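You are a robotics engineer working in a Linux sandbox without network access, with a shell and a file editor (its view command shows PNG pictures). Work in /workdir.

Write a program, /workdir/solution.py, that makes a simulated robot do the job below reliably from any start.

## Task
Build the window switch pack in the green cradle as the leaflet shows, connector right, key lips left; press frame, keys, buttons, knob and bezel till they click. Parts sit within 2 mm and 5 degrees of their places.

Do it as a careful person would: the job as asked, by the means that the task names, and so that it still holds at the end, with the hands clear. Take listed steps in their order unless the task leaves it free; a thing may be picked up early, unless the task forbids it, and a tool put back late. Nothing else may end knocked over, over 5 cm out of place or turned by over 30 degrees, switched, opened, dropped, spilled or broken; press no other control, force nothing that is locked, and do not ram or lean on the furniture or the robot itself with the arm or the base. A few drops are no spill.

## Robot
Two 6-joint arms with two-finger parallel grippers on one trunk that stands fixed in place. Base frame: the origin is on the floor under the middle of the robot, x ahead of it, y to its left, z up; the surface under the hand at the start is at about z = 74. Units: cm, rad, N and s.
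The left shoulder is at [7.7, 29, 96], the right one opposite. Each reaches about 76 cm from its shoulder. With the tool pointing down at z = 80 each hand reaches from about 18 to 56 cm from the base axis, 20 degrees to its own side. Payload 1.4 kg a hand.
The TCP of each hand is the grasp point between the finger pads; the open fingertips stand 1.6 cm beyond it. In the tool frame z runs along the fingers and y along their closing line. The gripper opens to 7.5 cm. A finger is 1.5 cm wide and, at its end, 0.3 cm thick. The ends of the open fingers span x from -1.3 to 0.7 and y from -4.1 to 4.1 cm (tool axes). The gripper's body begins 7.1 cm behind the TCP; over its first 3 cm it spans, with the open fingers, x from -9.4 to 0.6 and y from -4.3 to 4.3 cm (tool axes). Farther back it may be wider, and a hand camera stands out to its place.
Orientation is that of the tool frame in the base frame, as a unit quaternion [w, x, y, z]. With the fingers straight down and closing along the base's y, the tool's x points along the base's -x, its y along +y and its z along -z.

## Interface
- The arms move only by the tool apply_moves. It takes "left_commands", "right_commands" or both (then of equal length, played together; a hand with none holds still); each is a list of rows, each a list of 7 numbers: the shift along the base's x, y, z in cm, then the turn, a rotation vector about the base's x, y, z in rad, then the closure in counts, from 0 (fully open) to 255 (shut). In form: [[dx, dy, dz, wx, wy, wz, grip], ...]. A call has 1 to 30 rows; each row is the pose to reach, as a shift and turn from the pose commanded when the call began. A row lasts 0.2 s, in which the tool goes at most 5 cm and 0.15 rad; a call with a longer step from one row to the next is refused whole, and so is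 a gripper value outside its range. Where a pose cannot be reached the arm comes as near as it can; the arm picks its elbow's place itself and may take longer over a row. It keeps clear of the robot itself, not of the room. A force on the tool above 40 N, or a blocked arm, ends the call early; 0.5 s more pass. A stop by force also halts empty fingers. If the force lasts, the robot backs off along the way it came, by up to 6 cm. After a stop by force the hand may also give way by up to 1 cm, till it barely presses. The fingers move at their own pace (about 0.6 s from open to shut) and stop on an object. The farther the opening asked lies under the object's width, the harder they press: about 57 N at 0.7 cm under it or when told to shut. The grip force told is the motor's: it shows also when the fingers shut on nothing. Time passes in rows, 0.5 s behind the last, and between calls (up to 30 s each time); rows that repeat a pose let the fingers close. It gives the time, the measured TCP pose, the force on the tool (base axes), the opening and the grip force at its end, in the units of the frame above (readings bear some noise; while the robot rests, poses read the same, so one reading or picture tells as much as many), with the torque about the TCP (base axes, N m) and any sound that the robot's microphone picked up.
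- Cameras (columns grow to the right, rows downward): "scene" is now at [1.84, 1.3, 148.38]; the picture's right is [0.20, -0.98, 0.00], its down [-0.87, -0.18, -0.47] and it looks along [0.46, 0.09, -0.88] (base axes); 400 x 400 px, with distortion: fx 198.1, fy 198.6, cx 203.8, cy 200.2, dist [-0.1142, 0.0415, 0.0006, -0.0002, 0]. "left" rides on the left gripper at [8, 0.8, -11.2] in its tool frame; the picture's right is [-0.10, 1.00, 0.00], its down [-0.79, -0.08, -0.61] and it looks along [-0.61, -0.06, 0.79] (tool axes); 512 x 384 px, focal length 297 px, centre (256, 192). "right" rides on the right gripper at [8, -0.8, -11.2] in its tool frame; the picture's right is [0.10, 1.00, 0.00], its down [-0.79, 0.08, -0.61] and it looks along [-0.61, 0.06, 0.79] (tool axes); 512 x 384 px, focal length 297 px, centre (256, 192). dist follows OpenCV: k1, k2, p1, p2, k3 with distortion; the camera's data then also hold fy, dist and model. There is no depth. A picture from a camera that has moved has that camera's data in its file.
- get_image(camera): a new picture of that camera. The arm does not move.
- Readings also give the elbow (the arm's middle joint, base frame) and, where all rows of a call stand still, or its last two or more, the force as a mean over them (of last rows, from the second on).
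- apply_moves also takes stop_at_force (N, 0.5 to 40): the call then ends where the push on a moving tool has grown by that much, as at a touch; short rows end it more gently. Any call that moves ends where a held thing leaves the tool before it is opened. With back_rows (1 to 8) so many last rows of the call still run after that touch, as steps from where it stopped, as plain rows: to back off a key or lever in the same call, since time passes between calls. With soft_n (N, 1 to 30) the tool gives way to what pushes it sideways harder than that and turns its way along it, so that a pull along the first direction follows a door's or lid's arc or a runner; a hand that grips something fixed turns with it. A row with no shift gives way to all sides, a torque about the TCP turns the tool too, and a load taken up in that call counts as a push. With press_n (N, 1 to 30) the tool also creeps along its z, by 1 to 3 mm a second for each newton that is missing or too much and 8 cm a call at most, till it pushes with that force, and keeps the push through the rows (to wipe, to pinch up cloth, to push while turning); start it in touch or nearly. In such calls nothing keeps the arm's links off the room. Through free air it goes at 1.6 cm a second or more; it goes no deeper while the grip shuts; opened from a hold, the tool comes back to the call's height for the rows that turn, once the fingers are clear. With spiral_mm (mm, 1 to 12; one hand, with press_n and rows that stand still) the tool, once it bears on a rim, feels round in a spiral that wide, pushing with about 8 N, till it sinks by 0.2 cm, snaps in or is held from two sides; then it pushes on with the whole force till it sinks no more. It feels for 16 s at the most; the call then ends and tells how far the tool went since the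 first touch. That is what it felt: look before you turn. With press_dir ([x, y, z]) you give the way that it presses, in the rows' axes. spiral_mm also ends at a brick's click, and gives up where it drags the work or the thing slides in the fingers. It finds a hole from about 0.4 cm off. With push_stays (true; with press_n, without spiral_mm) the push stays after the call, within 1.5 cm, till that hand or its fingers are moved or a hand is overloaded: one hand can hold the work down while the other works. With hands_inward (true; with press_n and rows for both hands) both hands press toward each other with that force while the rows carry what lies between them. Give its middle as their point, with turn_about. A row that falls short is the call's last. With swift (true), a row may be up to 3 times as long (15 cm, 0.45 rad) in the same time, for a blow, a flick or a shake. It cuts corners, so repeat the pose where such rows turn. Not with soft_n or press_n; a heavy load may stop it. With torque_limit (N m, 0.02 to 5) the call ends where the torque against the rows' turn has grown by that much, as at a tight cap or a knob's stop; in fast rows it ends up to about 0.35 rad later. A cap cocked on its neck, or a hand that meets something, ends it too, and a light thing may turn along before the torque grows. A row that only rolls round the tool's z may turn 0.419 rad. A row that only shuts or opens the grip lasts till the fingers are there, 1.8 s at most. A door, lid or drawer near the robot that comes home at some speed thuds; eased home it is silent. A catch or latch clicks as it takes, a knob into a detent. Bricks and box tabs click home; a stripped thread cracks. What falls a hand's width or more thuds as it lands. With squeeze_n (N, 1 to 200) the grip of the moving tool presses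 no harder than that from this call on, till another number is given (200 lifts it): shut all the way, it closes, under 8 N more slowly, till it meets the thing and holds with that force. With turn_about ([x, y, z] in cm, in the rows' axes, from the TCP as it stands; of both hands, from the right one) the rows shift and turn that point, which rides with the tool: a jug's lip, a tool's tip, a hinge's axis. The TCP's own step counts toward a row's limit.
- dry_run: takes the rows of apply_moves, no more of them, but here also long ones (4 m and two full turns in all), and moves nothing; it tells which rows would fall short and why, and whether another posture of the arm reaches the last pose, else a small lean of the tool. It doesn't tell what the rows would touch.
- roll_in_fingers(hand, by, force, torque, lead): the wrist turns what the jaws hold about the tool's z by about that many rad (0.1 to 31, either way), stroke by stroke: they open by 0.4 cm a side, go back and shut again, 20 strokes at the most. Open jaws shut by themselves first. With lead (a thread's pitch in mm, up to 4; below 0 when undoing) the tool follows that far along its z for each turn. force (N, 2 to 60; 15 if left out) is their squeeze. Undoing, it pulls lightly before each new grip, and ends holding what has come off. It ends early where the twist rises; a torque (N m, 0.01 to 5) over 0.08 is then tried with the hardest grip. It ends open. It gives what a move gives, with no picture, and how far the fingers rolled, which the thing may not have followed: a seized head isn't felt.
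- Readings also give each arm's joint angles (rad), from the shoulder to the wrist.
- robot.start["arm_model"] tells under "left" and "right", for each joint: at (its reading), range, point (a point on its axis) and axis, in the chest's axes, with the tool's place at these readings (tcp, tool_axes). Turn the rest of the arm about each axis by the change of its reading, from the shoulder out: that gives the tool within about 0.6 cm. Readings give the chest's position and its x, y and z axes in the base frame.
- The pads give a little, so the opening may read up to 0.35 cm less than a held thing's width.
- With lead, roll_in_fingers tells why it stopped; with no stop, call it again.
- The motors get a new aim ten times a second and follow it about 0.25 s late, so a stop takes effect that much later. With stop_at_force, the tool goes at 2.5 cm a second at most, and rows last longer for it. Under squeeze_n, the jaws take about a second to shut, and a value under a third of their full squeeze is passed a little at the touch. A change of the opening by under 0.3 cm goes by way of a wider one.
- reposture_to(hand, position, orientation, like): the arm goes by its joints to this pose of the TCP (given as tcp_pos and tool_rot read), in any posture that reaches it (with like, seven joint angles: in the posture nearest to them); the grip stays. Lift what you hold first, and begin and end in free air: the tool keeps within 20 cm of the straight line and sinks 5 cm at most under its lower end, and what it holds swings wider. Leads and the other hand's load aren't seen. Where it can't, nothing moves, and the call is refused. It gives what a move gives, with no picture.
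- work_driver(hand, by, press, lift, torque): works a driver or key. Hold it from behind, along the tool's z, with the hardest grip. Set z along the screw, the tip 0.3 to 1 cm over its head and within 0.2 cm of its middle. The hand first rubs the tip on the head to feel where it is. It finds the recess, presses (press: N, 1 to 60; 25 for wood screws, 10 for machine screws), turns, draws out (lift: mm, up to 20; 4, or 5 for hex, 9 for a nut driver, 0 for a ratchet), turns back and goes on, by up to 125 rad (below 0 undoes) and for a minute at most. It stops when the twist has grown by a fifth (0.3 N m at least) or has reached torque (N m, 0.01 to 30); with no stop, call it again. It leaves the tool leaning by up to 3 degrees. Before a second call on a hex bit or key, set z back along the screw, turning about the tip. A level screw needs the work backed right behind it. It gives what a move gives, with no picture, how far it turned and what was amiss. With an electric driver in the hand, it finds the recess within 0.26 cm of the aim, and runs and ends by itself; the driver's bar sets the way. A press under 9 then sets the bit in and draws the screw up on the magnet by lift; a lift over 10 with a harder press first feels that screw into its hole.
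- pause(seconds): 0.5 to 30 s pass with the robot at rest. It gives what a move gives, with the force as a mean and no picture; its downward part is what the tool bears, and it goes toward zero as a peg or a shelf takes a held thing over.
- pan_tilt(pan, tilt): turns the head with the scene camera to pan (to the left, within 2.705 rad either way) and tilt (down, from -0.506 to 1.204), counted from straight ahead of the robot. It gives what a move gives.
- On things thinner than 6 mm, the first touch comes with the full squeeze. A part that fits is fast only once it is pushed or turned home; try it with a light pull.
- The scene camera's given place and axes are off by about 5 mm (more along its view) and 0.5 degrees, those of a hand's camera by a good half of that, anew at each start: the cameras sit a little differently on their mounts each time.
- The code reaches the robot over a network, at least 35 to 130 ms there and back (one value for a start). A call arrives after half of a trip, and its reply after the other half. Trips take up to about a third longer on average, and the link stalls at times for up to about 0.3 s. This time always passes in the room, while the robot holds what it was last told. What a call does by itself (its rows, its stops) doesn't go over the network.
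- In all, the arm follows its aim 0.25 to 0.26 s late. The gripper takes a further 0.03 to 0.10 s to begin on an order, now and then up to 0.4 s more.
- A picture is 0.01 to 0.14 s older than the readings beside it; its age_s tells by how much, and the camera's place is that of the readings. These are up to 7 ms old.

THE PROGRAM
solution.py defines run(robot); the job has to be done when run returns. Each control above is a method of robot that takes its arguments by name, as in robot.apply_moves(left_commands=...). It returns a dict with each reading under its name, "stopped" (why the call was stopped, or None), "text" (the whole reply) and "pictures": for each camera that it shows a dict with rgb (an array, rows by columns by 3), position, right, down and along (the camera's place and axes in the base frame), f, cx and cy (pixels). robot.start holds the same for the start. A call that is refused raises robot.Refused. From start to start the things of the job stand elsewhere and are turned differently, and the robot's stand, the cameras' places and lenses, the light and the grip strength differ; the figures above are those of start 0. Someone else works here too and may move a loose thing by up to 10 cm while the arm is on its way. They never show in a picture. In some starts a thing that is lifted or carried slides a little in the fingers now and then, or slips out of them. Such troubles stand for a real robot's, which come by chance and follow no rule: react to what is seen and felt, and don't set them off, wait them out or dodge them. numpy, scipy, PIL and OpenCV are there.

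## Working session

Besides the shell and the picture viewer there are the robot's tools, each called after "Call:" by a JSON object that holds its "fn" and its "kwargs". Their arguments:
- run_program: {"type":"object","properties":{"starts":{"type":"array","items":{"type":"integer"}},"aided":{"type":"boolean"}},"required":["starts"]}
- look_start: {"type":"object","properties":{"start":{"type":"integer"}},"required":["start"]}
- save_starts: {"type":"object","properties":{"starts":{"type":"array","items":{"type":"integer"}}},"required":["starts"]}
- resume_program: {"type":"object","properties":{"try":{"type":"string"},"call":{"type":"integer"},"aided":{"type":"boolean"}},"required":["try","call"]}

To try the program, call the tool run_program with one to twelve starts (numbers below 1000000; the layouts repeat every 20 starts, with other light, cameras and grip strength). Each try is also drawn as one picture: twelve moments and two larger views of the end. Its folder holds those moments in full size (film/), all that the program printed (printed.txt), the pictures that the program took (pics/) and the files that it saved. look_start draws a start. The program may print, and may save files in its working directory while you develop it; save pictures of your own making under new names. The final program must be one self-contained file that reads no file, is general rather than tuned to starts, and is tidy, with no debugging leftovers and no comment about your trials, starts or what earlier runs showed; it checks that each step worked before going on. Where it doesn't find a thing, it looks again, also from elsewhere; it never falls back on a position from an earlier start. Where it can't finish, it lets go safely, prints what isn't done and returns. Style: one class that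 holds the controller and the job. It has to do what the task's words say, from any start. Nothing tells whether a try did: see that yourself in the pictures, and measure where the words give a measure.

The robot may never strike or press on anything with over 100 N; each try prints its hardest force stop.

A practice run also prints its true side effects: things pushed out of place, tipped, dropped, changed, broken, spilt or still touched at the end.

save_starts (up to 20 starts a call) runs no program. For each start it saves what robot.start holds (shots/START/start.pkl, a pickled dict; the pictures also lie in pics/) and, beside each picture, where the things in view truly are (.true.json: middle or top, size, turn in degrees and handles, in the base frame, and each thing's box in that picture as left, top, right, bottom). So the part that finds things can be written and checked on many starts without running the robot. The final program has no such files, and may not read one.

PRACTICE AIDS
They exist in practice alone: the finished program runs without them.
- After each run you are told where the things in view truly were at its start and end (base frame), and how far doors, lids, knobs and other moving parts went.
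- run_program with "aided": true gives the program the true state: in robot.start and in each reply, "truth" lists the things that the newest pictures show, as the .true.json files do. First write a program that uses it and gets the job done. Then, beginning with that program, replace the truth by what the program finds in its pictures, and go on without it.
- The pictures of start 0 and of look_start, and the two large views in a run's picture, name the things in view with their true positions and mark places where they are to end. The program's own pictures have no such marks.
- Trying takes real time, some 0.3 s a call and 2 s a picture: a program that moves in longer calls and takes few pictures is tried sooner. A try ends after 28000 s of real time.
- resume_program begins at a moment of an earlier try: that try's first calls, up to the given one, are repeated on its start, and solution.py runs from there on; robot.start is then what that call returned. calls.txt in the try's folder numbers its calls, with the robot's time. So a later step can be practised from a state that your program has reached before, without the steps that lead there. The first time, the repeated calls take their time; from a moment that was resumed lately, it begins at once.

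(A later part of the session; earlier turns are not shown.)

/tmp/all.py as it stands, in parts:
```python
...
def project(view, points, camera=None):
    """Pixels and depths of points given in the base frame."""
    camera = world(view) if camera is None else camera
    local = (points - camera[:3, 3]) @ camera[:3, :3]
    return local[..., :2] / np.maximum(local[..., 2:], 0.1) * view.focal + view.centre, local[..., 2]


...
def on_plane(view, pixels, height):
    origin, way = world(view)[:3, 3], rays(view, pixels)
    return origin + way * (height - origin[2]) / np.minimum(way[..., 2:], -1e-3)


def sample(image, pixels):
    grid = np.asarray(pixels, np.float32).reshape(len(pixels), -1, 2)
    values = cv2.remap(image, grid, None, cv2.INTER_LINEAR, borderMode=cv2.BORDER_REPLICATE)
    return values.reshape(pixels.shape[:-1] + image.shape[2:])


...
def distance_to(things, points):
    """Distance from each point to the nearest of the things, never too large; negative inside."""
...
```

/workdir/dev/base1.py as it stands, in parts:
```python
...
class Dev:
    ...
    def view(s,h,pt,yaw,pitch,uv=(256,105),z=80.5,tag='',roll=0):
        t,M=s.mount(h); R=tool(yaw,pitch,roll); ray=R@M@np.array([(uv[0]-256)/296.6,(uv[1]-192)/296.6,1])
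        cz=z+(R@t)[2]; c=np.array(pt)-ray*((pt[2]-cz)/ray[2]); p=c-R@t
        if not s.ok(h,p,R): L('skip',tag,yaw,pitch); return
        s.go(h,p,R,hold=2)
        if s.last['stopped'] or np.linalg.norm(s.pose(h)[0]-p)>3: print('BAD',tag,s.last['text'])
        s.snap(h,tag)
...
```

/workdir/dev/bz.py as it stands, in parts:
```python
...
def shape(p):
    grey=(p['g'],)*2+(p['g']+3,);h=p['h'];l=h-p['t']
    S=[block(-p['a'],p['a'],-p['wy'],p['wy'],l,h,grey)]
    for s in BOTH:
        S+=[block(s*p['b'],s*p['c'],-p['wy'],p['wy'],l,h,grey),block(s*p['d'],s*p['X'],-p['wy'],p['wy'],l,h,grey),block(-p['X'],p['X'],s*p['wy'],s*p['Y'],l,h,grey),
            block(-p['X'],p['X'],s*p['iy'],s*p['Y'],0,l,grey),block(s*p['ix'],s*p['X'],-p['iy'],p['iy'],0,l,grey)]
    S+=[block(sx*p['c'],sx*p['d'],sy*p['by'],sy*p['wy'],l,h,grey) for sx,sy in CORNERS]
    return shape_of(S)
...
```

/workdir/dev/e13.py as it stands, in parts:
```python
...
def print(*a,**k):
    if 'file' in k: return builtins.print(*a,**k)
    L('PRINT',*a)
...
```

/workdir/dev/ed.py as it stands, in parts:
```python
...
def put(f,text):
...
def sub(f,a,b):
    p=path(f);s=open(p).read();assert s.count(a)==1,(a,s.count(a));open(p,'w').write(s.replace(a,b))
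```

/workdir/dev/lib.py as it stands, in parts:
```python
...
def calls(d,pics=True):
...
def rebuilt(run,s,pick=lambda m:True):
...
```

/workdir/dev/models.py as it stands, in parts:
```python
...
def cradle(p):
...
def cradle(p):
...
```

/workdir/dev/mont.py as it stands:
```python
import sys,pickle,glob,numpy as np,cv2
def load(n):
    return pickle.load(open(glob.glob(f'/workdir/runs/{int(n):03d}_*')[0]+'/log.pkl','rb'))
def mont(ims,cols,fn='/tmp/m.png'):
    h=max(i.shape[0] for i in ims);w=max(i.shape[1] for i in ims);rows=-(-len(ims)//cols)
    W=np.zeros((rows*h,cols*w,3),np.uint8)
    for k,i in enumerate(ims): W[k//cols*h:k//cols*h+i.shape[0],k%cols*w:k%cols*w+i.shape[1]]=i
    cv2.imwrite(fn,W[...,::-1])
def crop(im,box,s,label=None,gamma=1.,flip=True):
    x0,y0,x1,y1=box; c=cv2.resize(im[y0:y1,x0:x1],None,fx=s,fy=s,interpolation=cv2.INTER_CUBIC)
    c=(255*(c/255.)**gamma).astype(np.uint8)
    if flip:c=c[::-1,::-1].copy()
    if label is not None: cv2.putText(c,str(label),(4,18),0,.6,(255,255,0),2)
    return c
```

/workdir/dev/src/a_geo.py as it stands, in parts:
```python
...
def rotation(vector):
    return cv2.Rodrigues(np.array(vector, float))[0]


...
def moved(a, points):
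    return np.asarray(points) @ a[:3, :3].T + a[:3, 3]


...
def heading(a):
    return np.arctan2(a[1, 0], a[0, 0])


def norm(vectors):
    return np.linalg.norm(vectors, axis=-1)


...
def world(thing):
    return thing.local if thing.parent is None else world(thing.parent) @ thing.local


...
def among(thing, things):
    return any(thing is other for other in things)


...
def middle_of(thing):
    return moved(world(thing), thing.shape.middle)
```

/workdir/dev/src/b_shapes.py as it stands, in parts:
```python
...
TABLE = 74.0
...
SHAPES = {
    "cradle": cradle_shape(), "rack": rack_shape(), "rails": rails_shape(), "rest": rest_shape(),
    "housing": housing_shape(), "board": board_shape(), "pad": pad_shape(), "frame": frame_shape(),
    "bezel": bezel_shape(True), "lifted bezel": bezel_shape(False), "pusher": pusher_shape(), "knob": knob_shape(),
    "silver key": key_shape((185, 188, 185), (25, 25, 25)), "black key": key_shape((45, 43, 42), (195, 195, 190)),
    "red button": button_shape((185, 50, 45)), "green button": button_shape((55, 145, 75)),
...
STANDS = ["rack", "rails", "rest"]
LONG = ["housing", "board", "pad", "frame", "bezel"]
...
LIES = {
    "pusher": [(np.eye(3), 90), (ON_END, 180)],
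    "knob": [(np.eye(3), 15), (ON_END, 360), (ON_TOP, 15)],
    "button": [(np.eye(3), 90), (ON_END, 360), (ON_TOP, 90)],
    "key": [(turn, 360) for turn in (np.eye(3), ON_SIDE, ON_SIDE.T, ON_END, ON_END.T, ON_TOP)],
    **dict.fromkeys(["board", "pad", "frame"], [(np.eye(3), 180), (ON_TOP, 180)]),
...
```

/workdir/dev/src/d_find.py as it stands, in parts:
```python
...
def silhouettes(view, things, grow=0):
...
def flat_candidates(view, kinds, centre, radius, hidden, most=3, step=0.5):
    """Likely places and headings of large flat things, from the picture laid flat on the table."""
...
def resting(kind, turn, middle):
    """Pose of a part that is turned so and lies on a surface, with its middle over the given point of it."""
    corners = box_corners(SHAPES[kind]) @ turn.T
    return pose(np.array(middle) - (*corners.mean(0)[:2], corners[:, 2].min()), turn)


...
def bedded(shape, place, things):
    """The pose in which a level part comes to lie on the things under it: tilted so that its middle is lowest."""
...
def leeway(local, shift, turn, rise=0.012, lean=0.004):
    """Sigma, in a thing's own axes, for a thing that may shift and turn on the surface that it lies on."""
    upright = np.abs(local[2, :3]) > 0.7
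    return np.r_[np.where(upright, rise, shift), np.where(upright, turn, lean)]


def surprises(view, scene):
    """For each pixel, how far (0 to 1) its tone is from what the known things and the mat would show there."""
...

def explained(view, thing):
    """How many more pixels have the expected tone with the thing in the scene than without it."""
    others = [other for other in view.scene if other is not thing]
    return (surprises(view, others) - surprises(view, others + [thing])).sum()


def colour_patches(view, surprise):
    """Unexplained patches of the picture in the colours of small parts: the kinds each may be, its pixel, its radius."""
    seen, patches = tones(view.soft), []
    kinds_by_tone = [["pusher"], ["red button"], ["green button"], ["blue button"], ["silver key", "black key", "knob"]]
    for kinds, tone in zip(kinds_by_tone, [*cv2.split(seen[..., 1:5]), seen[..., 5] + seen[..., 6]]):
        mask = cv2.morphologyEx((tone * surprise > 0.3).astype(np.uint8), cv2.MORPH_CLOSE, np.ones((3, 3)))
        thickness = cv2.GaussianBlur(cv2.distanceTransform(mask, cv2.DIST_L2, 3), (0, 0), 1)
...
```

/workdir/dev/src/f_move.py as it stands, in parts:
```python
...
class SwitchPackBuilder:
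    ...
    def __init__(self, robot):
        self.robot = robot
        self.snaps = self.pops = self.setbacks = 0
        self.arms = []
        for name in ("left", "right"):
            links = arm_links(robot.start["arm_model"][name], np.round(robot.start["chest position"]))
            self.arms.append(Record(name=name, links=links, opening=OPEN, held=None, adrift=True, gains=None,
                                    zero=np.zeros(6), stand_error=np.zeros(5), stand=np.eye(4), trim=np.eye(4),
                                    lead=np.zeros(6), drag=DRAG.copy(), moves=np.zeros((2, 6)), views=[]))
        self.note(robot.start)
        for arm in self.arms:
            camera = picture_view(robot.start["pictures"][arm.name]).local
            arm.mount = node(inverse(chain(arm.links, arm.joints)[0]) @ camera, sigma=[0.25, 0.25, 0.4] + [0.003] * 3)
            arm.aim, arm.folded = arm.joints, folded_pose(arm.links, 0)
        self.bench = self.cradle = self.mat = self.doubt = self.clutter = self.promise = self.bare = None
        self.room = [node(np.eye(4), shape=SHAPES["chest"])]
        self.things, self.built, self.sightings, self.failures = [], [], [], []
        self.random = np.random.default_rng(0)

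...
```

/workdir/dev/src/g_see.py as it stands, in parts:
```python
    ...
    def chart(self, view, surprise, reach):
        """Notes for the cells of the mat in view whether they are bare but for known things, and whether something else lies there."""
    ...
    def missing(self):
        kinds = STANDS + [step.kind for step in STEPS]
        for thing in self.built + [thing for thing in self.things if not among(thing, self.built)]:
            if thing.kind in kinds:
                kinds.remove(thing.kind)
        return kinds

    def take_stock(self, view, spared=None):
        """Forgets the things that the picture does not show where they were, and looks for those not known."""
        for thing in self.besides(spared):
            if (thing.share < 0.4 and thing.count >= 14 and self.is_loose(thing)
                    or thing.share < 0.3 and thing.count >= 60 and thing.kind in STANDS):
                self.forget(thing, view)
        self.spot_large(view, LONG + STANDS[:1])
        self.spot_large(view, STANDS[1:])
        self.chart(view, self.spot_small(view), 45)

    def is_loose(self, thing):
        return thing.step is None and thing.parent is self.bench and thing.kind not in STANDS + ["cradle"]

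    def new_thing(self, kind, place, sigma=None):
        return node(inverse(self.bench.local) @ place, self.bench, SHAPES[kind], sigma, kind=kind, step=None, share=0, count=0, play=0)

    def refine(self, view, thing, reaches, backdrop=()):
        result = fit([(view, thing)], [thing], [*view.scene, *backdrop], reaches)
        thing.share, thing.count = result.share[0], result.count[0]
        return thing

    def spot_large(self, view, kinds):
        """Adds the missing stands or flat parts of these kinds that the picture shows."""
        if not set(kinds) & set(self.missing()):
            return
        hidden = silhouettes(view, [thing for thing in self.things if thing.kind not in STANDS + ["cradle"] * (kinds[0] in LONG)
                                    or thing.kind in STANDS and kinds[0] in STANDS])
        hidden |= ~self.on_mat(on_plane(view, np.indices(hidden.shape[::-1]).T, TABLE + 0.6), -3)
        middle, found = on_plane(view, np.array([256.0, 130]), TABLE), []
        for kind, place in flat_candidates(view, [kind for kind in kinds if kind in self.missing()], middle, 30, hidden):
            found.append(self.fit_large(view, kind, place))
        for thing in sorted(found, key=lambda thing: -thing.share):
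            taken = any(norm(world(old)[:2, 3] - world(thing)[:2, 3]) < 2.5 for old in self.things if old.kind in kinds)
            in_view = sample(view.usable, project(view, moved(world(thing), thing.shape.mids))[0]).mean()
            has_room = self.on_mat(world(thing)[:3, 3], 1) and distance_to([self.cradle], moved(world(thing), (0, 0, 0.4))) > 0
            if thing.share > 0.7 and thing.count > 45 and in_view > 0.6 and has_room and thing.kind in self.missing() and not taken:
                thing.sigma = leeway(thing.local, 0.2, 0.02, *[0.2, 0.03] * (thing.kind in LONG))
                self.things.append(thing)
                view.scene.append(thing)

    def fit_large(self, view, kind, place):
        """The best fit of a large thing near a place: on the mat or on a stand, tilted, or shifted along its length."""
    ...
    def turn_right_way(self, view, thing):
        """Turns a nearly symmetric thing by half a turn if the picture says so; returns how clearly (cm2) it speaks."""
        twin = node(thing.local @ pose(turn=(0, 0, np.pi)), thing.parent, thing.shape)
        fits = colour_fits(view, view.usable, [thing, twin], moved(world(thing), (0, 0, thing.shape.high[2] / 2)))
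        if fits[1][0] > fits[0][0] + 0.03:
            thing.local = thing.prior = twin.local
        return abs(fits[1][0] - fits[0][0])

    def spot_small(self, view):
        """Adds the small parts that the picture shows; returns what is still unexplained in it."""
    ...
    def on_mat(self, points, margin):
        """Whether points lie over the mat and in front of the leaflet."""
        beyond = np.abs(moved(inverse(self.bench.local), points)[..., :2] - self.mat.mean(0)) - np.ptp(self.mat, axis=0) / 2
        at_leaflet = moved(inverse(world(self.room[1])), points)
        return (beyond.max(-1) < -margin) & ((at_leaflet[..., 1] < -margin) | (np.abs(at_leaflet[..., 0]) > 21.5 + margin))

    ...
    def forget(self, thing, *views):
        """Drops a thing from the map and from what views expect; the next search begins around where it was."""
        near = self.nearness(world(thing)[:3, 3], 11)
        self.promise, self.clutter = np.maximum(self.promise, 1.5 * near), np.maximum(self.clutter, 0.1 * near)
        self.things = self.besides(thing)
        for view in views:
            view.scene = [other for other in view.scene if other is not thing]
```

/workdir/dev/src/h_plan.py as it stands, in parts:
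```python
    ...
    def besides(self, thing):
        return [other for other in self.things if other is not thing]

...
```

```bash
cd /workdir/dev && cat tap.py e13.py ed.py chk.py lib.py; cat sm.sh; cat show.py
```

```text
# ======== DEV HARNESS
import pickle, time, traceback, re, os
LOG=open('log.txt','w')
np.set_printoptions(precision=2,suppress=True,linewidth=220)
def L(*a): print(*a,file=LOG,flush=True)
USUAL=re.compile(r"(left|right)_(tcp_pos|tool_rot|ft_force|mean force|torque|finger_gap|grip_force|joint angles|elbow)|stopped|text|time|chest|head pan|pictures|taken|truth|(left|right) joints allow")
class Tap:
    def __init__(s,robot):
        s.r=robot; s.start=robot.start; s.Refused=robot.Refused; s.n=0; s.f=open('calls.pkl','wb'); pickle.dump(('start',{},dict(robot.start)),s.f); s.t=0; s.odd=[]
    def mark(s,tag,**kw): pickle.dump(('mark',dict(kw,tag=tag),None),s.f); s.f.flush()
    def __getattr__(s,name):
        def call(**kw):
            s.n+=1
            out=getattr(s.r,name)(**kw); o=dict(out)
            o['pictures']={c:{**p,'rgb':None} for c,p in (out.get('pictures') or {}).items()}; o['n']=s.n
            pickle.dump((name,kw,o),s.f); s.f.flush(); s.t=out.get('time',s.t)
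            if out.get('truth'): s.truth=out['truth']
            odd={k:v for k,v in out.items() if not USUAL.match(k)}
            if out.get('stopped'): odd['stopped']=out['stopped']
            if odd and not (name=='dry_run' and not any('short' in k for k in odd)): L('   !',s.n,name,str(odd)[:300]); s.odd.append(odd)
            return out
        return call
NAMES={'dark grey housing':'housing','green circuit board':'board','silicone key pad':'pad','white guide frame':'frame','grey trim bezel':'bezel','orange pusher':'pusher','silver window key':'silver key','black window key':'black key','red push button':'red button','green push button':'green button','blue push button':'blue button','black mirror knob':'knob'}
def mm(a,b): return (offset(a,b)*[10,10,10,57.3,57.3,57.3]).round(1)
def desc(t): return f"{t.kind}@{t.local[:3,3].round(1)}{np.degrees(heading(t.local)):.0f}/{np.degrees(np.arccos(np.clip(t.local[2,2],-1,1))):.0f} s{t.share:.2f}x{t.count:.0f}"
class Dev(SwitchPackBuilder):
    def snapshot(s,tag,views):
        s.robot.mark(tag,n=s.robot.n,cams=[world(v) for v in views],bench=s.bench.local,mat=s.mat,leaflet=s.room[1].local,things=[dict(kind=t.kind,pose=world(t),share=t.share,count=t.count,sigma=t.sigma,held=t.parent is not s.bench,built=t.step is not None) for t in s.things],
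            arms=[dict(hand=a.hand.local,mount=a.mount.local,gap=a.gap if a.held else a.opening,zero=a.zero,joints=a.joints,lead=a.lead,opening=a.opening) for a in s.arms])
    def look(s,arms,focus=()):
        t=time.process_time(); v=super().look(arms,focus); s.snapshot('look',v)
        L(f' look#{s.robot.n} t={s.robot.t} cpu={time.process_time()-t:.1f}',*[f'{a.name[0]}{mm(np.eye(4),a.trim)}' for a in arms],' '.join(f"{'*'*among(t,focus)}{t.kind[:3]}{t.share:.2f}" for t in s.things if t.count and (among(t,focus) or t.share<.6)),*[f'held{mm(a.held.prior,a.held.local)}' for a in arms if a.held]); return v
    def plan(s,t,st):
        p=super().plan(t,st); L('plan',desc(t),p and (p.arm.name,round(-np.degrees(np.arcsin((world(t)@p.grip)[2,0]))),round(float(p.cost),1),p.rest is not None)); return p
    def settle(s,arm,target,point,m,tries=8):
        n=s.robot.n;e=lambda:((moved(s.tool(arm),point)-moved(target,point))*10).round(1);a=e();r=super().settle(arm,target,point,m,tries);L(f'   settle#{n}',a,*([s.robot.n-n,e()] if s.robot.n>n else []),round(r,1));return r
    def rel(s,arm,step): return mm(s.seat(step),s.tool(arm)@arm.held.local)
    def take_stock(s,view,*a):
        t=time.process_time(); old=list(s.things); super().take_stock(view,*a); s.snapshot('stock',[view])
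        for x in old:
            if not among(x,s.things): L('   - lost',desc(x))
        for x in s.things:
            if not among(x,old): L('   + new',desc(x),f"e{getattr(x,'error',0):.2f} m{getattr(x,'merit',0):.2f}")
        if time.process_time()-t>.2: L(f'   stock cpu={time.process_time()-t:.1f}')
import builtins
def print(*a,**k):
    if 'file' in k: return builtins.print(*a,**k)
    L('PRINT',*a)
class Dev2(Dev):
    def tr(s,th):
        c=[x for x in getattr(s.robot,'__dict__').get('truth',[]) if NAMES.get(x['name'])==th.kind]
        if c: x=min(c,key=lambda x:norm(x['centre']-world(th)[:3,3]));return x['centre'],x['yaw'],x['tilt'],x['foot_top_z']
    def build_in(s,step): L('=====',step.kind,s.robot.n,s.robot.t);s.step=step;return super().build_in(step)
    def align(s,arm,step,sc): super().align(arm,step,sc);L('sunk',s.robot.n,s.rel(arm,step))
    def press(s,arm,T,p,f,*a): r=super().press(arm,T,p,f,*a);L('press',f,s.robot.n,((moved(s.tool(arm),p)-moved(T,p))@s.bench.local[:3,:3]*10).round(1));return r
    def take_hold(s,arm,plan,w): super().take_hold(arm,plan,w);L('gap',s.robot.n,arm.gap,plan.width,mm(inverse(plan.grip),arm.held.local))
    def seat_error(s,th,st): e=super().seat_error(th,st);L('seat',mm(s.seat(st),world(th)),round(th.share,2),s.tr(th));return e
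    def tap(s,spot,*a): L('TAP',s.robot.n,spot,*a);return super().tap(spot,*a)
    def view_point(s,p,*a,**k): r=super().view_point(p,*a,**k);L('  view',moved(inverse(s.bench.local),p)[:2].round(),r and r.name);return r
    def survey(s,v,h): super().survey(v,h);s.robot.mark('survey',n=s.robot.n,clutter=s.clutter,promise=s.promise,bare=s.bare)
def run(robot):
    t=Tap(robot); b=Dev2(t)
    try: b.build();builtins.print(len(b.built),b.snaps,b.pops)
    except Exception: L(traceback.format_exc()); builtins.print('EXC',len(b.built))
"tiny source editing helpers: put(file,text) replaces top-level defs / methods by name; sub(file,a,b)"
import re,glob
def path(f): return glob.glob(f'/workdir/dev/src/{f}*.py')[0] if len(f)==1 else f
def span(s,name,ind):
    m=re.search(rf'^{ind}def {name}\(',s,re.M)
    if not m: return None
    e=re.search(rf'\n\n+(?= {{0,{len(ind)}}}\S)',s[m.start():])
    return m.start(),(m.start()+e.start() if e else len(s.rstrip('\n')))
def put(f,text):
    p=path(f);s=open(p).read();text=text.strip('\n');ind=re.match(' *',text).group();last=None
    for d in re.split(rf'\n\n+(?={ind}def )',text):
        name=re.match(r' *def (\w+)',d).group(1);sp=span(s,name,ind);gap='\n\n' if ind else '\n\n\n'
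        if sp: s=s[:sp[0]]+d+s[sp[1]:]
        elif last: e=span(s,last,ind)[1]; s=s[:e]+gap+d+s[e:]
        else: s=s.rstrip('\n')+gap+d+'\n'
        last=name
    open(p,'w').write(s)
def drop(f,*names):
    p=path(f);s=open(p).read()
    for n in names:
        a,b=span(s,n,'') or span(s,n,'    '); s=s[:a].rstrip('\n')+s[b:]
    open(p,'w').write(s)
def sub(f,a,b):
    p=path(f);s=open(p).read();assert s.count(a)==1,(a,s.count(a));open(p,'w').write(s.replace(a,b))
"static check: undefined names, unknown self attributes, harness signatures"
import ast,builtins,sys,symtable
src=open(sys.argv[1] if len(sys.argv)>1 else '/workdir/solution.py').read();tree=ast.parse(src)
top=symtable.symtable(src,'s','exec');known={s.get_name() for s in top.get_symbols() if s.is_assigned() or s.is_imported() or s.is_namespace()}|set(dir(builtins));used=set()
def walk(t):
    for s in t.get_symbols():
        if s.is_global() and s.is_referenced():
            used.add(s.get_name())
            if s.get_name() not in known: print('undefined',s.get_name(),'in',t.get_name())
    for c in t.get_children(): walk(c)
walk(top)
cls={c.name:c for c in tree.body if isinstance(c,ast.ClassDef)};M={f.name:f for f in cls['SwitchPackBuilder'].body if isinstance(f,ast.FunctionDef)}
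stored={n.attr for n in ast.walk(tree) if isinstance(n,ast.Attribute) and isinstance(n.ctx,ast.Store)};called=set()
F={f.name:f for f in tree.body if isinstance(f,ast.FunctionDef)}
def arity(f,c,k):
    if any(isinstance(a,ast.Starred) for a in c.args) or f.args.vararg: return
    n=len(c.args)+k;hi=len(f.args.args);lo=hi-len(f.args.defaults)
    if n>hi or n+len(c.keywords)<lo or (not f.args.kwarg and any(x.arg and x.arg not in [a.arg for a in f.args.args] for x in c.keywords)): print('arity',f.name,c.lineno)
for n in ast.walk(tree):
    if isinstance(n,ast.Attribute) and isinstance(n.value,ast.Name) and n.value.id=='self':
        called.add(n.attr)
        if n.attr not in M and n.attr not in stored: print('unknown attr',n.attr,n.lineno)
    if isinstance(n,ast.Call) and isinstance(n.func,ast.Attribute) and getattr(n.func.value,'id','')=='self' and n.func.attr in M: arity(M[n.func.attr],n,1)
    if isinstance(n,ast.Call) and isinstance(n.func,ast.Name) and n.func.id in F: arity(F[n.func.id],n,0)
for c in cls.values():
    for f in c.body:
        if c.name.startswith('Dev') and isinstance(f,ast.FunctionDef):
            if f.name in M and not f.args.vararg and len(f.args.args)!=len(M[f.name].args.args): print('harness',f.name)
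names={n.id for n in ast.walk(tree) if isinstance(n,ast.Name) and isinstance(n.ctx,ast.Load)}
print('unused:',sorted((known-set(dir(builtins)))-names),sorted(set(M)-called))
import glob,pickle,sys,time,json,os
os.environ['OMP_NUM_THREADS']=os.environ['OPENBLAS_NUM_THREADS']='1'
SRC=''.join(open(f).read() for f in sorted(glob.glob('/workdir/dev/src/*.py')));open('/tmp/all.py','w').write(SRC)
exec(compile(SRC,'/tmp/all.py','exec'))
from mont import mont,crop
np.set_printoptions(precision=2,suppress=True,linewidth=190)
def rundir(n,s=None): return sorted(glob.glob(f'/workdir/runs/{int(n):03d}_start'+('*' if s is None else str(s))))[0]
def u8(im,gamma=1): return np.clip(255*(np.maximum(im,0)/255)**gamma,0,255).astype(np.uint8)
def draw(view,found,s=2,box=None,gamma=.7,flip=True):
    im=cv2.resize(u8(view.image,gamma),None,fx=s,fy=s,interpolation=cv2.INTER_CUBIC); allp=[]
    for p in found:
        if not p or p.view is not view: continue
        px=project(view,moved(world(p.thing),p.points))[0]; allp.append(px)
        for a,d,m,w in zip(px,p.along,p.miss,p.score):
            c=(0,255,0) if abs(m)<.5 and w>.5 else (255,255,0) if abs(m)<1 and w>.5 else (255,0,0)
            cv2.line(im,tuple((((a-d*.25+.5)*s-.5)*16).astype(int)),tuple((((a+d*.25+.5)*s-.5)*16).astype(int)),c,1,cv2.LINE_AA,4)
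    if box=='auto':
        P=np.vstack(allp); box=np.r_[np.maximum(P.min(0)-10,0),P.max(0)+10].astype(int)
    if box is not None: im=im[int(box[1]*s):int(box[3]*s),int(box[0]*s):int(box[2]*s)]
    return im[::-1,::-1].copy() if flip else im
def calls(d,pics=True):
    f=open(d+'/calls.pkl','rb');out=[];files=sorted(glob.glob(d+'/pics/*.png'),key=lambda x:int(os.path.basename(x).split('_')[0]))[3:]
    while True:
        try: c=pickle.load(f)
        except Exception: return out
        if c[0]=='get_image':
            for cam,p in c[2]['pictures'].items():
                p['file']=files.pop(0); assert cam in p['file']
                if pics: p['rgb']=cv2.imread(p['file'])[...,::-1]
        out.append(c)
def state(run,s,n):
    "builder with arms' readings after call n, and things of the last look"
    C=calls(rundir(run,s),False)
    class R: start=C[0][2]
    b=SwitchPackBuilder(R);b.C=C
    for c in C[1:]:
        if c[0]=='mark': b.m=c[1]
        elif c[0]!='dry_run':
            if c[2]['n']>n: b.next=c;break
            if c[0]!='get_image': b.note(c[2])
    return b
def looks(run,s,pick=lambda m:True):
    "yields (mark, views, things, scene) with the logged poses"
    C=calls(rundir(run,s),False);gains={}
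    for i,c in enumerate(C):
        if c[0]=='mark' and c[1]['tag']=='look' and pick(c[1]):
            m=c[1];things=[node(t['pose'],shape=SHAPES[t['kind']],kind=t['kind'],t=t) for t in m['things']];F=[];P=[]
            for t in things: t.lit=not t.t['held'] or t.t['built'] or t.kind in LONG
            for a in m['arms']:
                h=node(a['hand']);F+=[node(pose((0,sd*a['gap']/2,0)),h,f,kind='finger') for sd,f in zip(BOTH,FINGERS)];P.append(node(np.eye(4),h,PALM,kind='palm'))
            V=[]
            for g,cam in zip([x for x in C[max(i-6,0):i] if x[0]=='get_image'][-len(m['cams']):],m['cams']):
                (name,p),=g[2]['pictures'].items();v=picture_view({**p,'rgb':cv2.imread(p['file'])[...,::-1]},gains.get(name));gains[name]=v.gains
                v.local=v.prior=cam;v.usable[288:]=0;v.usable*=~silhouettes(v,F,2);v.name=name;v.cam=(run,s,name);v.truth=g[2].get('truth');V.append(v)
            yield m,V,things,things+F+P
def rebuilt(run,s,pick=lambda m:True):
    "yields (builder, mark, views) as they were just after each look"
    C=calls(rundir(run,s),False)
    class R: start=C[0][2]
    for m,V,things,scene in looks(run,s,pick):
        b=SwitchPackBuilder(R);b.bench=node(m['bench']);b.mat=m['mat'];b.room=b.room[:1]+[node(m['leaflet'],b.bench,SHAPES['leaflet'])]
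        hi=b.mat[1];b.room+=[node(np.eye(4),b.bench,shape_of([w],50)) for w in (block(hi[0]+1,hi[0]+30,-90,90,-1,90,MAT),block(-90,90,hi[1]+6,hi[1]+30,-1,90,MAT))]
        for t in things: t.local=t.prior=inverse(m['bench'])@t.local;t.parent=b.bench;t.share,t.count,t.sigma=t.t['share'],t.t['count'],t.t['sigma'];t.step=STEPS[0] if t.t['built'] else None;t.play=0
        b.things=things;b.cradle=things[0];b.built=[t for t in things if t.step]
        b.promise=b.nearness(b.bench.local[:3,3],30);b.clutter=0*b.promise;b.bare=b.promise>-1
        for a,h in zip(b.arms,m['arms']): a.zero,a.joints,a.lead,a.opening=h['zero'],h['joints'],h['lead'],h['opening'];a.gap=h['gap'];a.mount.local=h['mount'];a.stand=h['hand']@inverse(b.tool(a))
        for v in V: v.scene=list(scene)
        yield b,m,V
#!/bin/bash
# summary of a run's logs
r=$1; shift
for d in ${@:-$(ls -d /workdir/runs/${r}_start* | sed 's/.*start//')}; do echo "## $d"; grep -E "=====|PRINT|TAP|pop|thud|stopped|out of reach|Error" /workdir/runs/${r}_start$d/log.txt | sed -E 's/===== (.{3}).* ([0-9]+) ([0-9]+)\.[0-9]*/\1\2/; s/PRINT (Trying again: )?(the )?/! /; s/ +/ /g; s/TAP ([0-9]+).*/TAP\1/' | cut -c1-70 | uniq -c | sed -E 's/^ *1 //; s/^ *([0-9]+) /\1x /' | tr '\n' ' '; echo; done
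"show.py run start call[:kind[:zoom]] ... : crops of the pictures of those looks, around the named (or held) thing; suffix + overlays edges"
from lib import *
C=calls(rundir(sys.argv[1],sys.argv[2]),False);ims=[];S=int(os.environ.get('S',380))
for a in sys.argv[3:]:
    ov=a.endswith('+');a=a.rstrip('+').split(':');i=[i for i,c in enumerate(C) if c[0]=='mark' and c[1]['tag']=='look' and c[1]['n']>=int(a[0])][0];m=C[i][1]
    th=[t for t in m['things'] if (t['kind'].startswith(a[1]) if len(a)>1 and a[1] else t['held'] and not t['built'])];th=min(th,key=lambda t:norm(t['pose'][:3,3]-m['bench'][:3,3])-99*t['held']) if th else None
    for c,cam in zip(C[i-len(m['cams']):i],m['cams']):
        p=list(c[2]['pictures'].values())[0];im=cv2.imread(p['file']);v=Record(focal=p['f'],centre=np.array([255.5,191.5]))
        if th:
            sh=SHAPES[th['kind']];px,d=project(v,moved(th['pose'],(sh.low+sh.high)/2),cam);r=(float(a[2]) if len(a)>2 else norm(sh.high-sh.low)*.5+.8)*297/d
        else: px,r=np.array([256,192.]),256
        if th and (d<0 or not(0<px[0]<512 and 0<px[1]<384)): continue
        k=S/2/r;M=np.array([[-k,0,S/2+k*px[0]],[0,-k,S/2+k*px[1]]]);o=u8(cv2.warpAffine(im,M,(S,S),flags=cv2.INTER_CUBIC).astype(float),float(os.environ.get('G',.75)))
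        if ov:
            v.local=cam;v.parent=None;v.usable=np.ones((384,512),np.float32);sc=[node(t['pose'],shape=SHAPES[t['kind']]) for t in m['things']]
            for t in sc:
                q=probes(v,t,sc)
                for x,dd in zip(q.pixel,q.along) if q else []: cv2.line(o,*[tuple(((M@np.r_[x+s*dd*.22,1])*16).astype(int)) for s in(1,-1)],(0,0,255),1,cv2.LINE_AA,4)
        cv2.putText(o,str(m['n']),(3,15),0,.5,(0,255,255));ims.append(o)
w=min(len(ims),1560//S);ims+=[0*ims[0]]*(-len(ims)%w);cv2.imwrite('/tmp/m.png',np.vstack([np.hstack(ims[i:i+w]) for i in range(0,len(ims),w)]))
```

```bash
cd /workdir/dev && cat src/*.py tap.py e13.py > /tmp/s.py && python3 chk.py /tmp/s.py; cat slips.py; python3 slips.py 15 2>&1 | tail -20; cat lg.py; ls /workdir/runs | tail -30
```

```text
unused: ['bedded', 'look_alikes', 'mark_misfits', 'os'] ['__init__', 'build']
"all events where a held part left the fingers, from the truth"
from lib import *
for d in sorted(glob.glob('/workdir/runs/0*_start*')):
    if int(d.split('/')[-1][:3])<int(sys.argv[1]) or not os.path.exists(d+'/calls.pkl'): continue
    C=[c for c in calls(d,False) if c[0]=='apply_moves']
    for a,b in zip(C,C[1:]):
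        for h in('left','right'):
            k=h+'_commands'
            if k in a[1] and k in b[1] and a[1][k][-1][6]==255==b[1][k][-1][6] and a[2][h+'_finger_gap']>.5 and b[2][h+'_finger_gap']<a[2][h+'_finger_gap']-.5:
                p=np.array(a[2][h+'_tcp_pos']);T=a[2].get('truth') or []
                if not T: print(d[-11:],b[2]['n'],p,b[2][h+'_tcp_pos']);continue
                t=min(T,key=lambda t:norm(t['centre']-p));old=[u['centre'] for u in T]
                print(d[-11:],b[2]['n'],t['name'][-12:],p,np.array(b[2][h+'_tcp_pos']),[(u['centre'],u['tilt']) for u in b[2]['truth'] if u['name']==t['name'] and u['centre'] not in old])
/017_start8 62 grey housing [41.12 26.86 76.9 ] [41.18 26.79 78.57] [([41.6, 29.7, 75.7], 7)]
/023_start3 440 k window key [50.25 -5.28 77.77] [37.79 -0.17 84.79] [([50.6, -4.4, 74.9], 0)]
024_start27 51 grey housing [ 47.99 -10.32  85.02] [ 55.12 -11.68  84.07] [([53.1, -9.1, 77.3], 90)]
024_start40 453  push button [39.13 -1.04 77.96] [42.87  6.05 84.3 ] [([38.7, 12.6, 74.7], 90)]
"lg.py RUN START A B [width] [grep]: log lines between two call numbers"
import sys,re
r,s,a,b=sys.argv[1:5];w=int(sys.argv[5]) if len(sys.argv)>5 else 150;g=sys.argv[6] if len(sys.argv)>6 else '.';n=0
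for l in open(f'/workdir/runs/{int(r):03d}_start{s}/log.txt'):
    m=re.match(r'\s*(?:look#|settle#|gap |sunk |press \d+ |TAP |! |===== [a-z ]+ )(\d+)',l)
    if m:n=int(m.group(1))
    if int(a)<=n<=int(b) and 'stock cpu' not in l and re.search(g,l): print(re.sub(r'(?<![0-9])0(?=[.][0-9])| t=\S+ cpu=\S+| e\d\.\d+ m\d\.\d+','',re.sub(r' +',' ',l.strip()).replace('[ ','[').replace('. ',' '))[:w])
021_start2
021_start3
021_start5
021_start6
021_start7
022_start14
023_start10
023_start12
023_start15
023_start16
023_start17
023_start18
023_start19
023_start2
023_start3
023_start5
023_start6
023_start7
024_start23
024_start24
024_start27
024_start28
024_start29
024_start30
024_start31
024_start33
024_start35
024_start39
024_start40
024_start41
```

```bash
cd /workdir/dev && cat > t.py <<'EOF'
from ed import *
sub('f',"self.bench = self.cradle = self.mat = self.doubt = self.clutter = self.promise = self.bare = None\n",
"self.bench = self.cradle = self.mat = self.doubt = self.clutter = self.promise = self.bare = None\n        self.stray = None  # the kind of part that has given trouble, and so may lie anyhow\n")
put('g','''
    def take_stock(self, view, spared=None):
        """Forgets the things that the picture does not show where they were, and looks for those not known."""
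        for thing in self.besides(spared):
            if (thing.share < 0.4 and thing.count >= 14 and self.is_loose(thing)
                    or thing.share < 0.3 and thing.count >= 60 and thing.kind in STANDS):
                self.forget(thing, view)
        view.on_mat = self.on_mat(on_plane(view, np.indices(view.usable.shape[::-1]).T, TABLE + 0.6), -3)
        self.spot_large(view, LONG + STANDS[:1])
        self.spot_large(view, STANDS[1:])
        if self.stray in LONG and self.stray in self.missing():
            self.spot_fallen(view, self.stray)
        self.chart(view, self.spot_small(view), 45)

    def spot_large(self, view, kinds):
        """Adds the missing stands or flat parts of these kinds that the picture shows."""
        wanted = [kind for kind in kinds if kind in self.missing() and kind != self.stray]
        if not wanted:
            return
        hidden = silhouettes(view, [thing for thing in self.things if thing.kind not in STANDS + ["cradle"] * (kinds[0] in LONG)
                                    or thing.kind in STANDS and kinds[0] in STANDS])
        middle = on_plane(view, np.array([256.0, 130]), TABLE)
        found = [self.fit_large(view, *guess) for guess in flat_candidates(view, wanted, middle, 30, hidden | ~view.on_mat)]
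        for thing in sorted(found, key=lambda thing: -thing.share):
            taken = any(norm(world(old)[:2, 3] - world(thing)[:2, 3]) < 2.5 for old in self.things if old.kind in kinds)
            has_room = self.on_mat(world(thing)[:3, 3], 1) and distance_to([self.cradle], moved(world(thing), (0, 0, 0.4))) > 0
            if is_well_seen(view, thing) and has_room and thing.kind in self.missing() and not taken:
                thing.sigma = leeway(thing.local, 0.2, 0.02, *[0.2, 0.03] * (thing.kind in LONG))
                self.enter(thing, view)

    def enter(self, thing, view):
        self.things.append(thing)
        view.scene.append(thing)

    def spot_fallen(self, view, kind):
        """Adds a flat part that may have fallen, whichever way it lies: where most is unexplained, or on the cradle."""
        def fitted(turn, middle, reaches):
            place = bedded(SHAPES[kind], resting(kind, turn, middle), self.things)
            thing = self.new_thing(kind, place, leeway(place, 2, 0.1, 0.3, 0.08))
            if place[2, 3] > TABLE + 0.3:
                thing.shape = SHAPES.get("lifted " + kind, thing.shape)
            thing.turn = turn
            return self.refine(view, thing, reaches)

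        def merit(thing):
            return (thing.share - 0.3) * thing.share * np.sqrt(thing.count)

        unknown = cv2.GaussianBlur(np.float32(surprises(view, view.scene) * view.on_mat), (0, 0), 25)
        middles = [on_plane(view, np.array(cv2.minMaxLoc(unknown)[3], float), TABLE + 1.5), world(self.cradle)[:3, 3]]
        rough = [fitted(rotation((0, 0, yaw)) @ lie, middle, (45, 5, 4)) for middle in middles
                 for lie, period in LIES[kind] for yaw in np.radians(np.arange(0, period, 7.5))]
        found = [self.fit_large(view, *guess) for guess in flat_candidates(view, [kind], middles[0], 30, ~view.on_mat)]
        for guess in sorted(rough, key=merit)[-10:]:
            for thing in (guess, fitted(guess.turn, middle_of(guess), (20, 5, 4))):
                self.turn_right_way(view, thing)
                found.append(self.refine(view, thing, (4, 3, 3, 1.5)))
        self.dbg = found
        thing = max(found, key=merit)
        if is_well_seen(view, thing) and explained(view, thing) > 0:
            thing.sigma = leeway(thing.local, 0.3, 0.03, 0.3, 0.06)
            self.enter(thing, view)
''')
sub('g',"""                    self.things.append(thing)
                    view.scene.append(thing)
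                    surprise =""","""                    self.enter(thing, view)
                    surprise =""")
put('d','''
def explained(view, thing):
    """How many more pixels have the expected tone with the thing in the scene than without it."""
    others = [other for other in view.scene if other is not thing]
    return (surprises(view, others) - surprises(view, others + [thing])).sum()


def is_well_seen(view, thing):
    """Whether most of a large thing is in the picture, and its fit agrees with it."""
    in_view = sample(view.usable, project(view, moved(world(thing), thing.shape.mids))[0]).mean()
    return thing.share > 0.7 and thing.count > 45 and in_view > 0.6
''')
EOF
python3 t.py; python3 lg.py 24 27 45 110 170 | head -50
```

```text
settle#45 [-.2 .2 .3] .2
settle#46 [-1.3 -.6 -.8] .5
gap 47 4.9 5.0 [0 0 -.8 0 -.2 0 ]
look#48 r[.1 -.6 -0 .1 -.2 -.1] *hou.83 held[1.1 0 1 -.4 .5 -.1]
! 51 apply_moves {'stopped': 'stopped in row 12 (right hand): the held thing left the tool; the commanded pose is now the measured one'}
PRINT Trying again: the right arm stopped short: stopped in row 12 (right hand): the held thing left the tool; the commanded pose is now the measured one.
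look#54 l[.1 -0 -0 -0 -0 -0 ] r[-.6 -.8 -.8 .1 -0 -.1] *cra.76 *hou.23
seat [0 0 0 0 0 0.] .23 ([53.1, -9.1, 77.3], -60.0, 90, [74.8, 79.8])
PRINT Trying again: the housing is not home.
plan housing@[0 0 .8]0/0 s.23x111 ('right', 35, 2.7, False)
look#60 r[-2 .5 -.4 0 -0 -0 ] boa.54 *hou.20
view [4 1.] right
look#63 r[-1.2 .2 1.4 -.1 -.2 -.1]
+ new black key@[2.6 -4.9 0 ]53/0 s.75x26
view [-2 -5.] right
look#65 r[-.6 -0 .2 -.1 .1 -0 ] res.42 bla.17
- lost black key@[2.6 -4.9 0 ]53/0 s.17x48
view [0 -5.] right
look#67 r[-.3 -.7 1.2 -0 -.2 0 ] boa.54
view [-16 -9.] left
look#72 l[0 0 .2 .1 .1 -0 ]
+ new pusher@[-29.7 -6.2 0 ]86/0 s.99x43
view [28 -11.] right
look#76 r[-1.5 0 .7 0 -.3 -.1]
view [14 1.] right
look#78 r[-.5 .1 1.7 -.1 -.1 .1]
view [-2 13.] left
look#80 l[-.5 -.1 0 0 0 -.1]
view [-24 -9.] left
look#82 l[-.8 .7 .2 -.1 .1 -.1]
view [14 19.] right
look#87 r[-.4 -.3 -.1 .1 -0 .1] pad.00
- lost pad@[36.8 23.8 .7]90/5 s.00x215
view [10 13.] right
look#89 r[-.4 .7 .6 .1 -.1 .1]
view [-2 1.] right
look#91 r[-.2 .5 .8 -.3 -.3 -.1]
view [2 -21.] right
look#93 r[-.4 .9 .4 -0 -0 0 ]
view [4 19.] right
look#97 r[-.9 -.6 -.1 .1 -.2 .1]
view [32 -19.] right
look#99 r[-.6 .2 .9 -.1 -.1 -0 ]
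+ new silver key@[29.4 -19.4 .9]103/90 s.77x44
view [14 -13.] right
look#101 r[.1 .1 .5 0 0 0 ]
view [8 -7.] right
look#103 r[-.9 -.4 .4 .1 -0 .1]
PRINT Trying again: no housing is to be seen.
view [28 27.] right
```

```bash
cd /workdir/dev && cat > fal.py <<'EOF'
"fal.py RUN START kind calls... : offline spot_fallen"
from lib import *
run,s,kind=sys.argv[1:4];ns=[int(x) for x in sys.argv[4:]]
def desc(t): return f"{t.kind}@{middle_of(t).round(1)}{np.degrees(heading(world(t))):.0f}/{np.degrees(np.arccos(np.clip(t.local[2,2],-1,1))):.0f} s{t.share:.2f}x{t.count:.0f}"
for b,m,V in rebuilt(run,s,lambda m:m['n'] in ns):
    base=list(b.things)
    for v in V:
        b.things=[t for t in base if t.kind!=kind or t.step or (kind not in LONG and t.share>.5)];v.scene=[t for t in v.scene if among(t,b.things) or t.kind in('finger','palm')];b.stray=kind;old=list(b.things);b.dbg=[]
        for t in old: t.share=1
        t0=time.process_time();b.take_stock(v)
        tr=[(x['centre'],x['yaw'],x['tilt']) for x in v.truth or [] if all(w in x['name'] for w in kind.split())]
        print(m['n'],v.name,f'{time.process_time()-t0:.0f}s',[desc(t) for t in b.things if not among(t,old)],tr)
        if os.environ.get('V'):
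            for t in sorted(b.dbg,key=lambda t:-(t.share-.3)*t.share*t.count**.5)[:3]: print('     ',desc(t))
EOF
V=1 python3 fal.py 24 27 housing 54 63 65 67 78 91; S=390 python3 show.py 24 27 54:xx 63:xx 65:xx 67:xx 78:xx 91:xx
```

```text
54 left 3s [] [([53.1, -9.1, 77.3], -60.0, 90)]
      housing@[55.5 -9.5 77.9]-75/90 s0.00x0
      housing@[55.5 -9.5 77.9]-75/90 s0.00x0
      housing@[55.5 -9.5 77.9]-67/90 s0.00x0
54 right 8s [] [([53.1, -9.1, 77.3], -60.0, 90)]
      housing@[ 75.9 -16.7  76.6]99/99 s0.95x36
      housing@[ 76.  -16.7  76.6]99/100 s0.95x36
      housing@[ 79.1 -18.5  73.6]-79/30 s0.77x102
63 right 10s ['black key@[ 50.4 -12.1  74.9]-37/0 s0.75x26'] [([52.7, -11.0, 83.2], -38.0, 91)]
      housing@[35.8 -4.3 75.6]94/11 s0.82x40
      housing@[46.7  5.  76.7]105/97 s0.72x48
      housing@[44.1  6.6 76.4]120/99 s0.81x20
65 right 9s [] [([50.7, -8.8, 86.2], -80.0, 90)]
      housing@[75.   7.2 74.4]85/30 s0.56x113
      housing@[75.3  7.7 74. ]82/30 s0.55x117
      housing@[74.4  8.4 74.8]92/148 s0.55x108
67 right 10s [] [([46.1, -10.7, 87.1], -142.0, 90)]
      housing@[ 51.4 -10.9  77.3]90/164 s0.46x146
      housing@[51.9 -2.7 71.4]-144/18 s0.48x89
      housing@[58.2 -1.  78.2]15/93 s0.51x40
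78 right 11s [] [([54.9, -26.6, 87.6], -131.0, 89)]
      housing@[46.9  5.7 82.9]166/158 s0.69x93
      housing@[50.8  4.5 83.4]-5/160 s0.60x104
      housing@[51.2 22.8 77.2]169/14 s0.54x140
91 right 9s [] [([53.0, -6.8, 83.0], -30.0, 90)]
      housing@[44.5  7.6 76.4]113/100 s0.54x60
      housing@[44.3  6.6 76.8]113/83 s0.54x52
      housing@[ 53.  -10.   77.4]-26/82 s0.45x56
```

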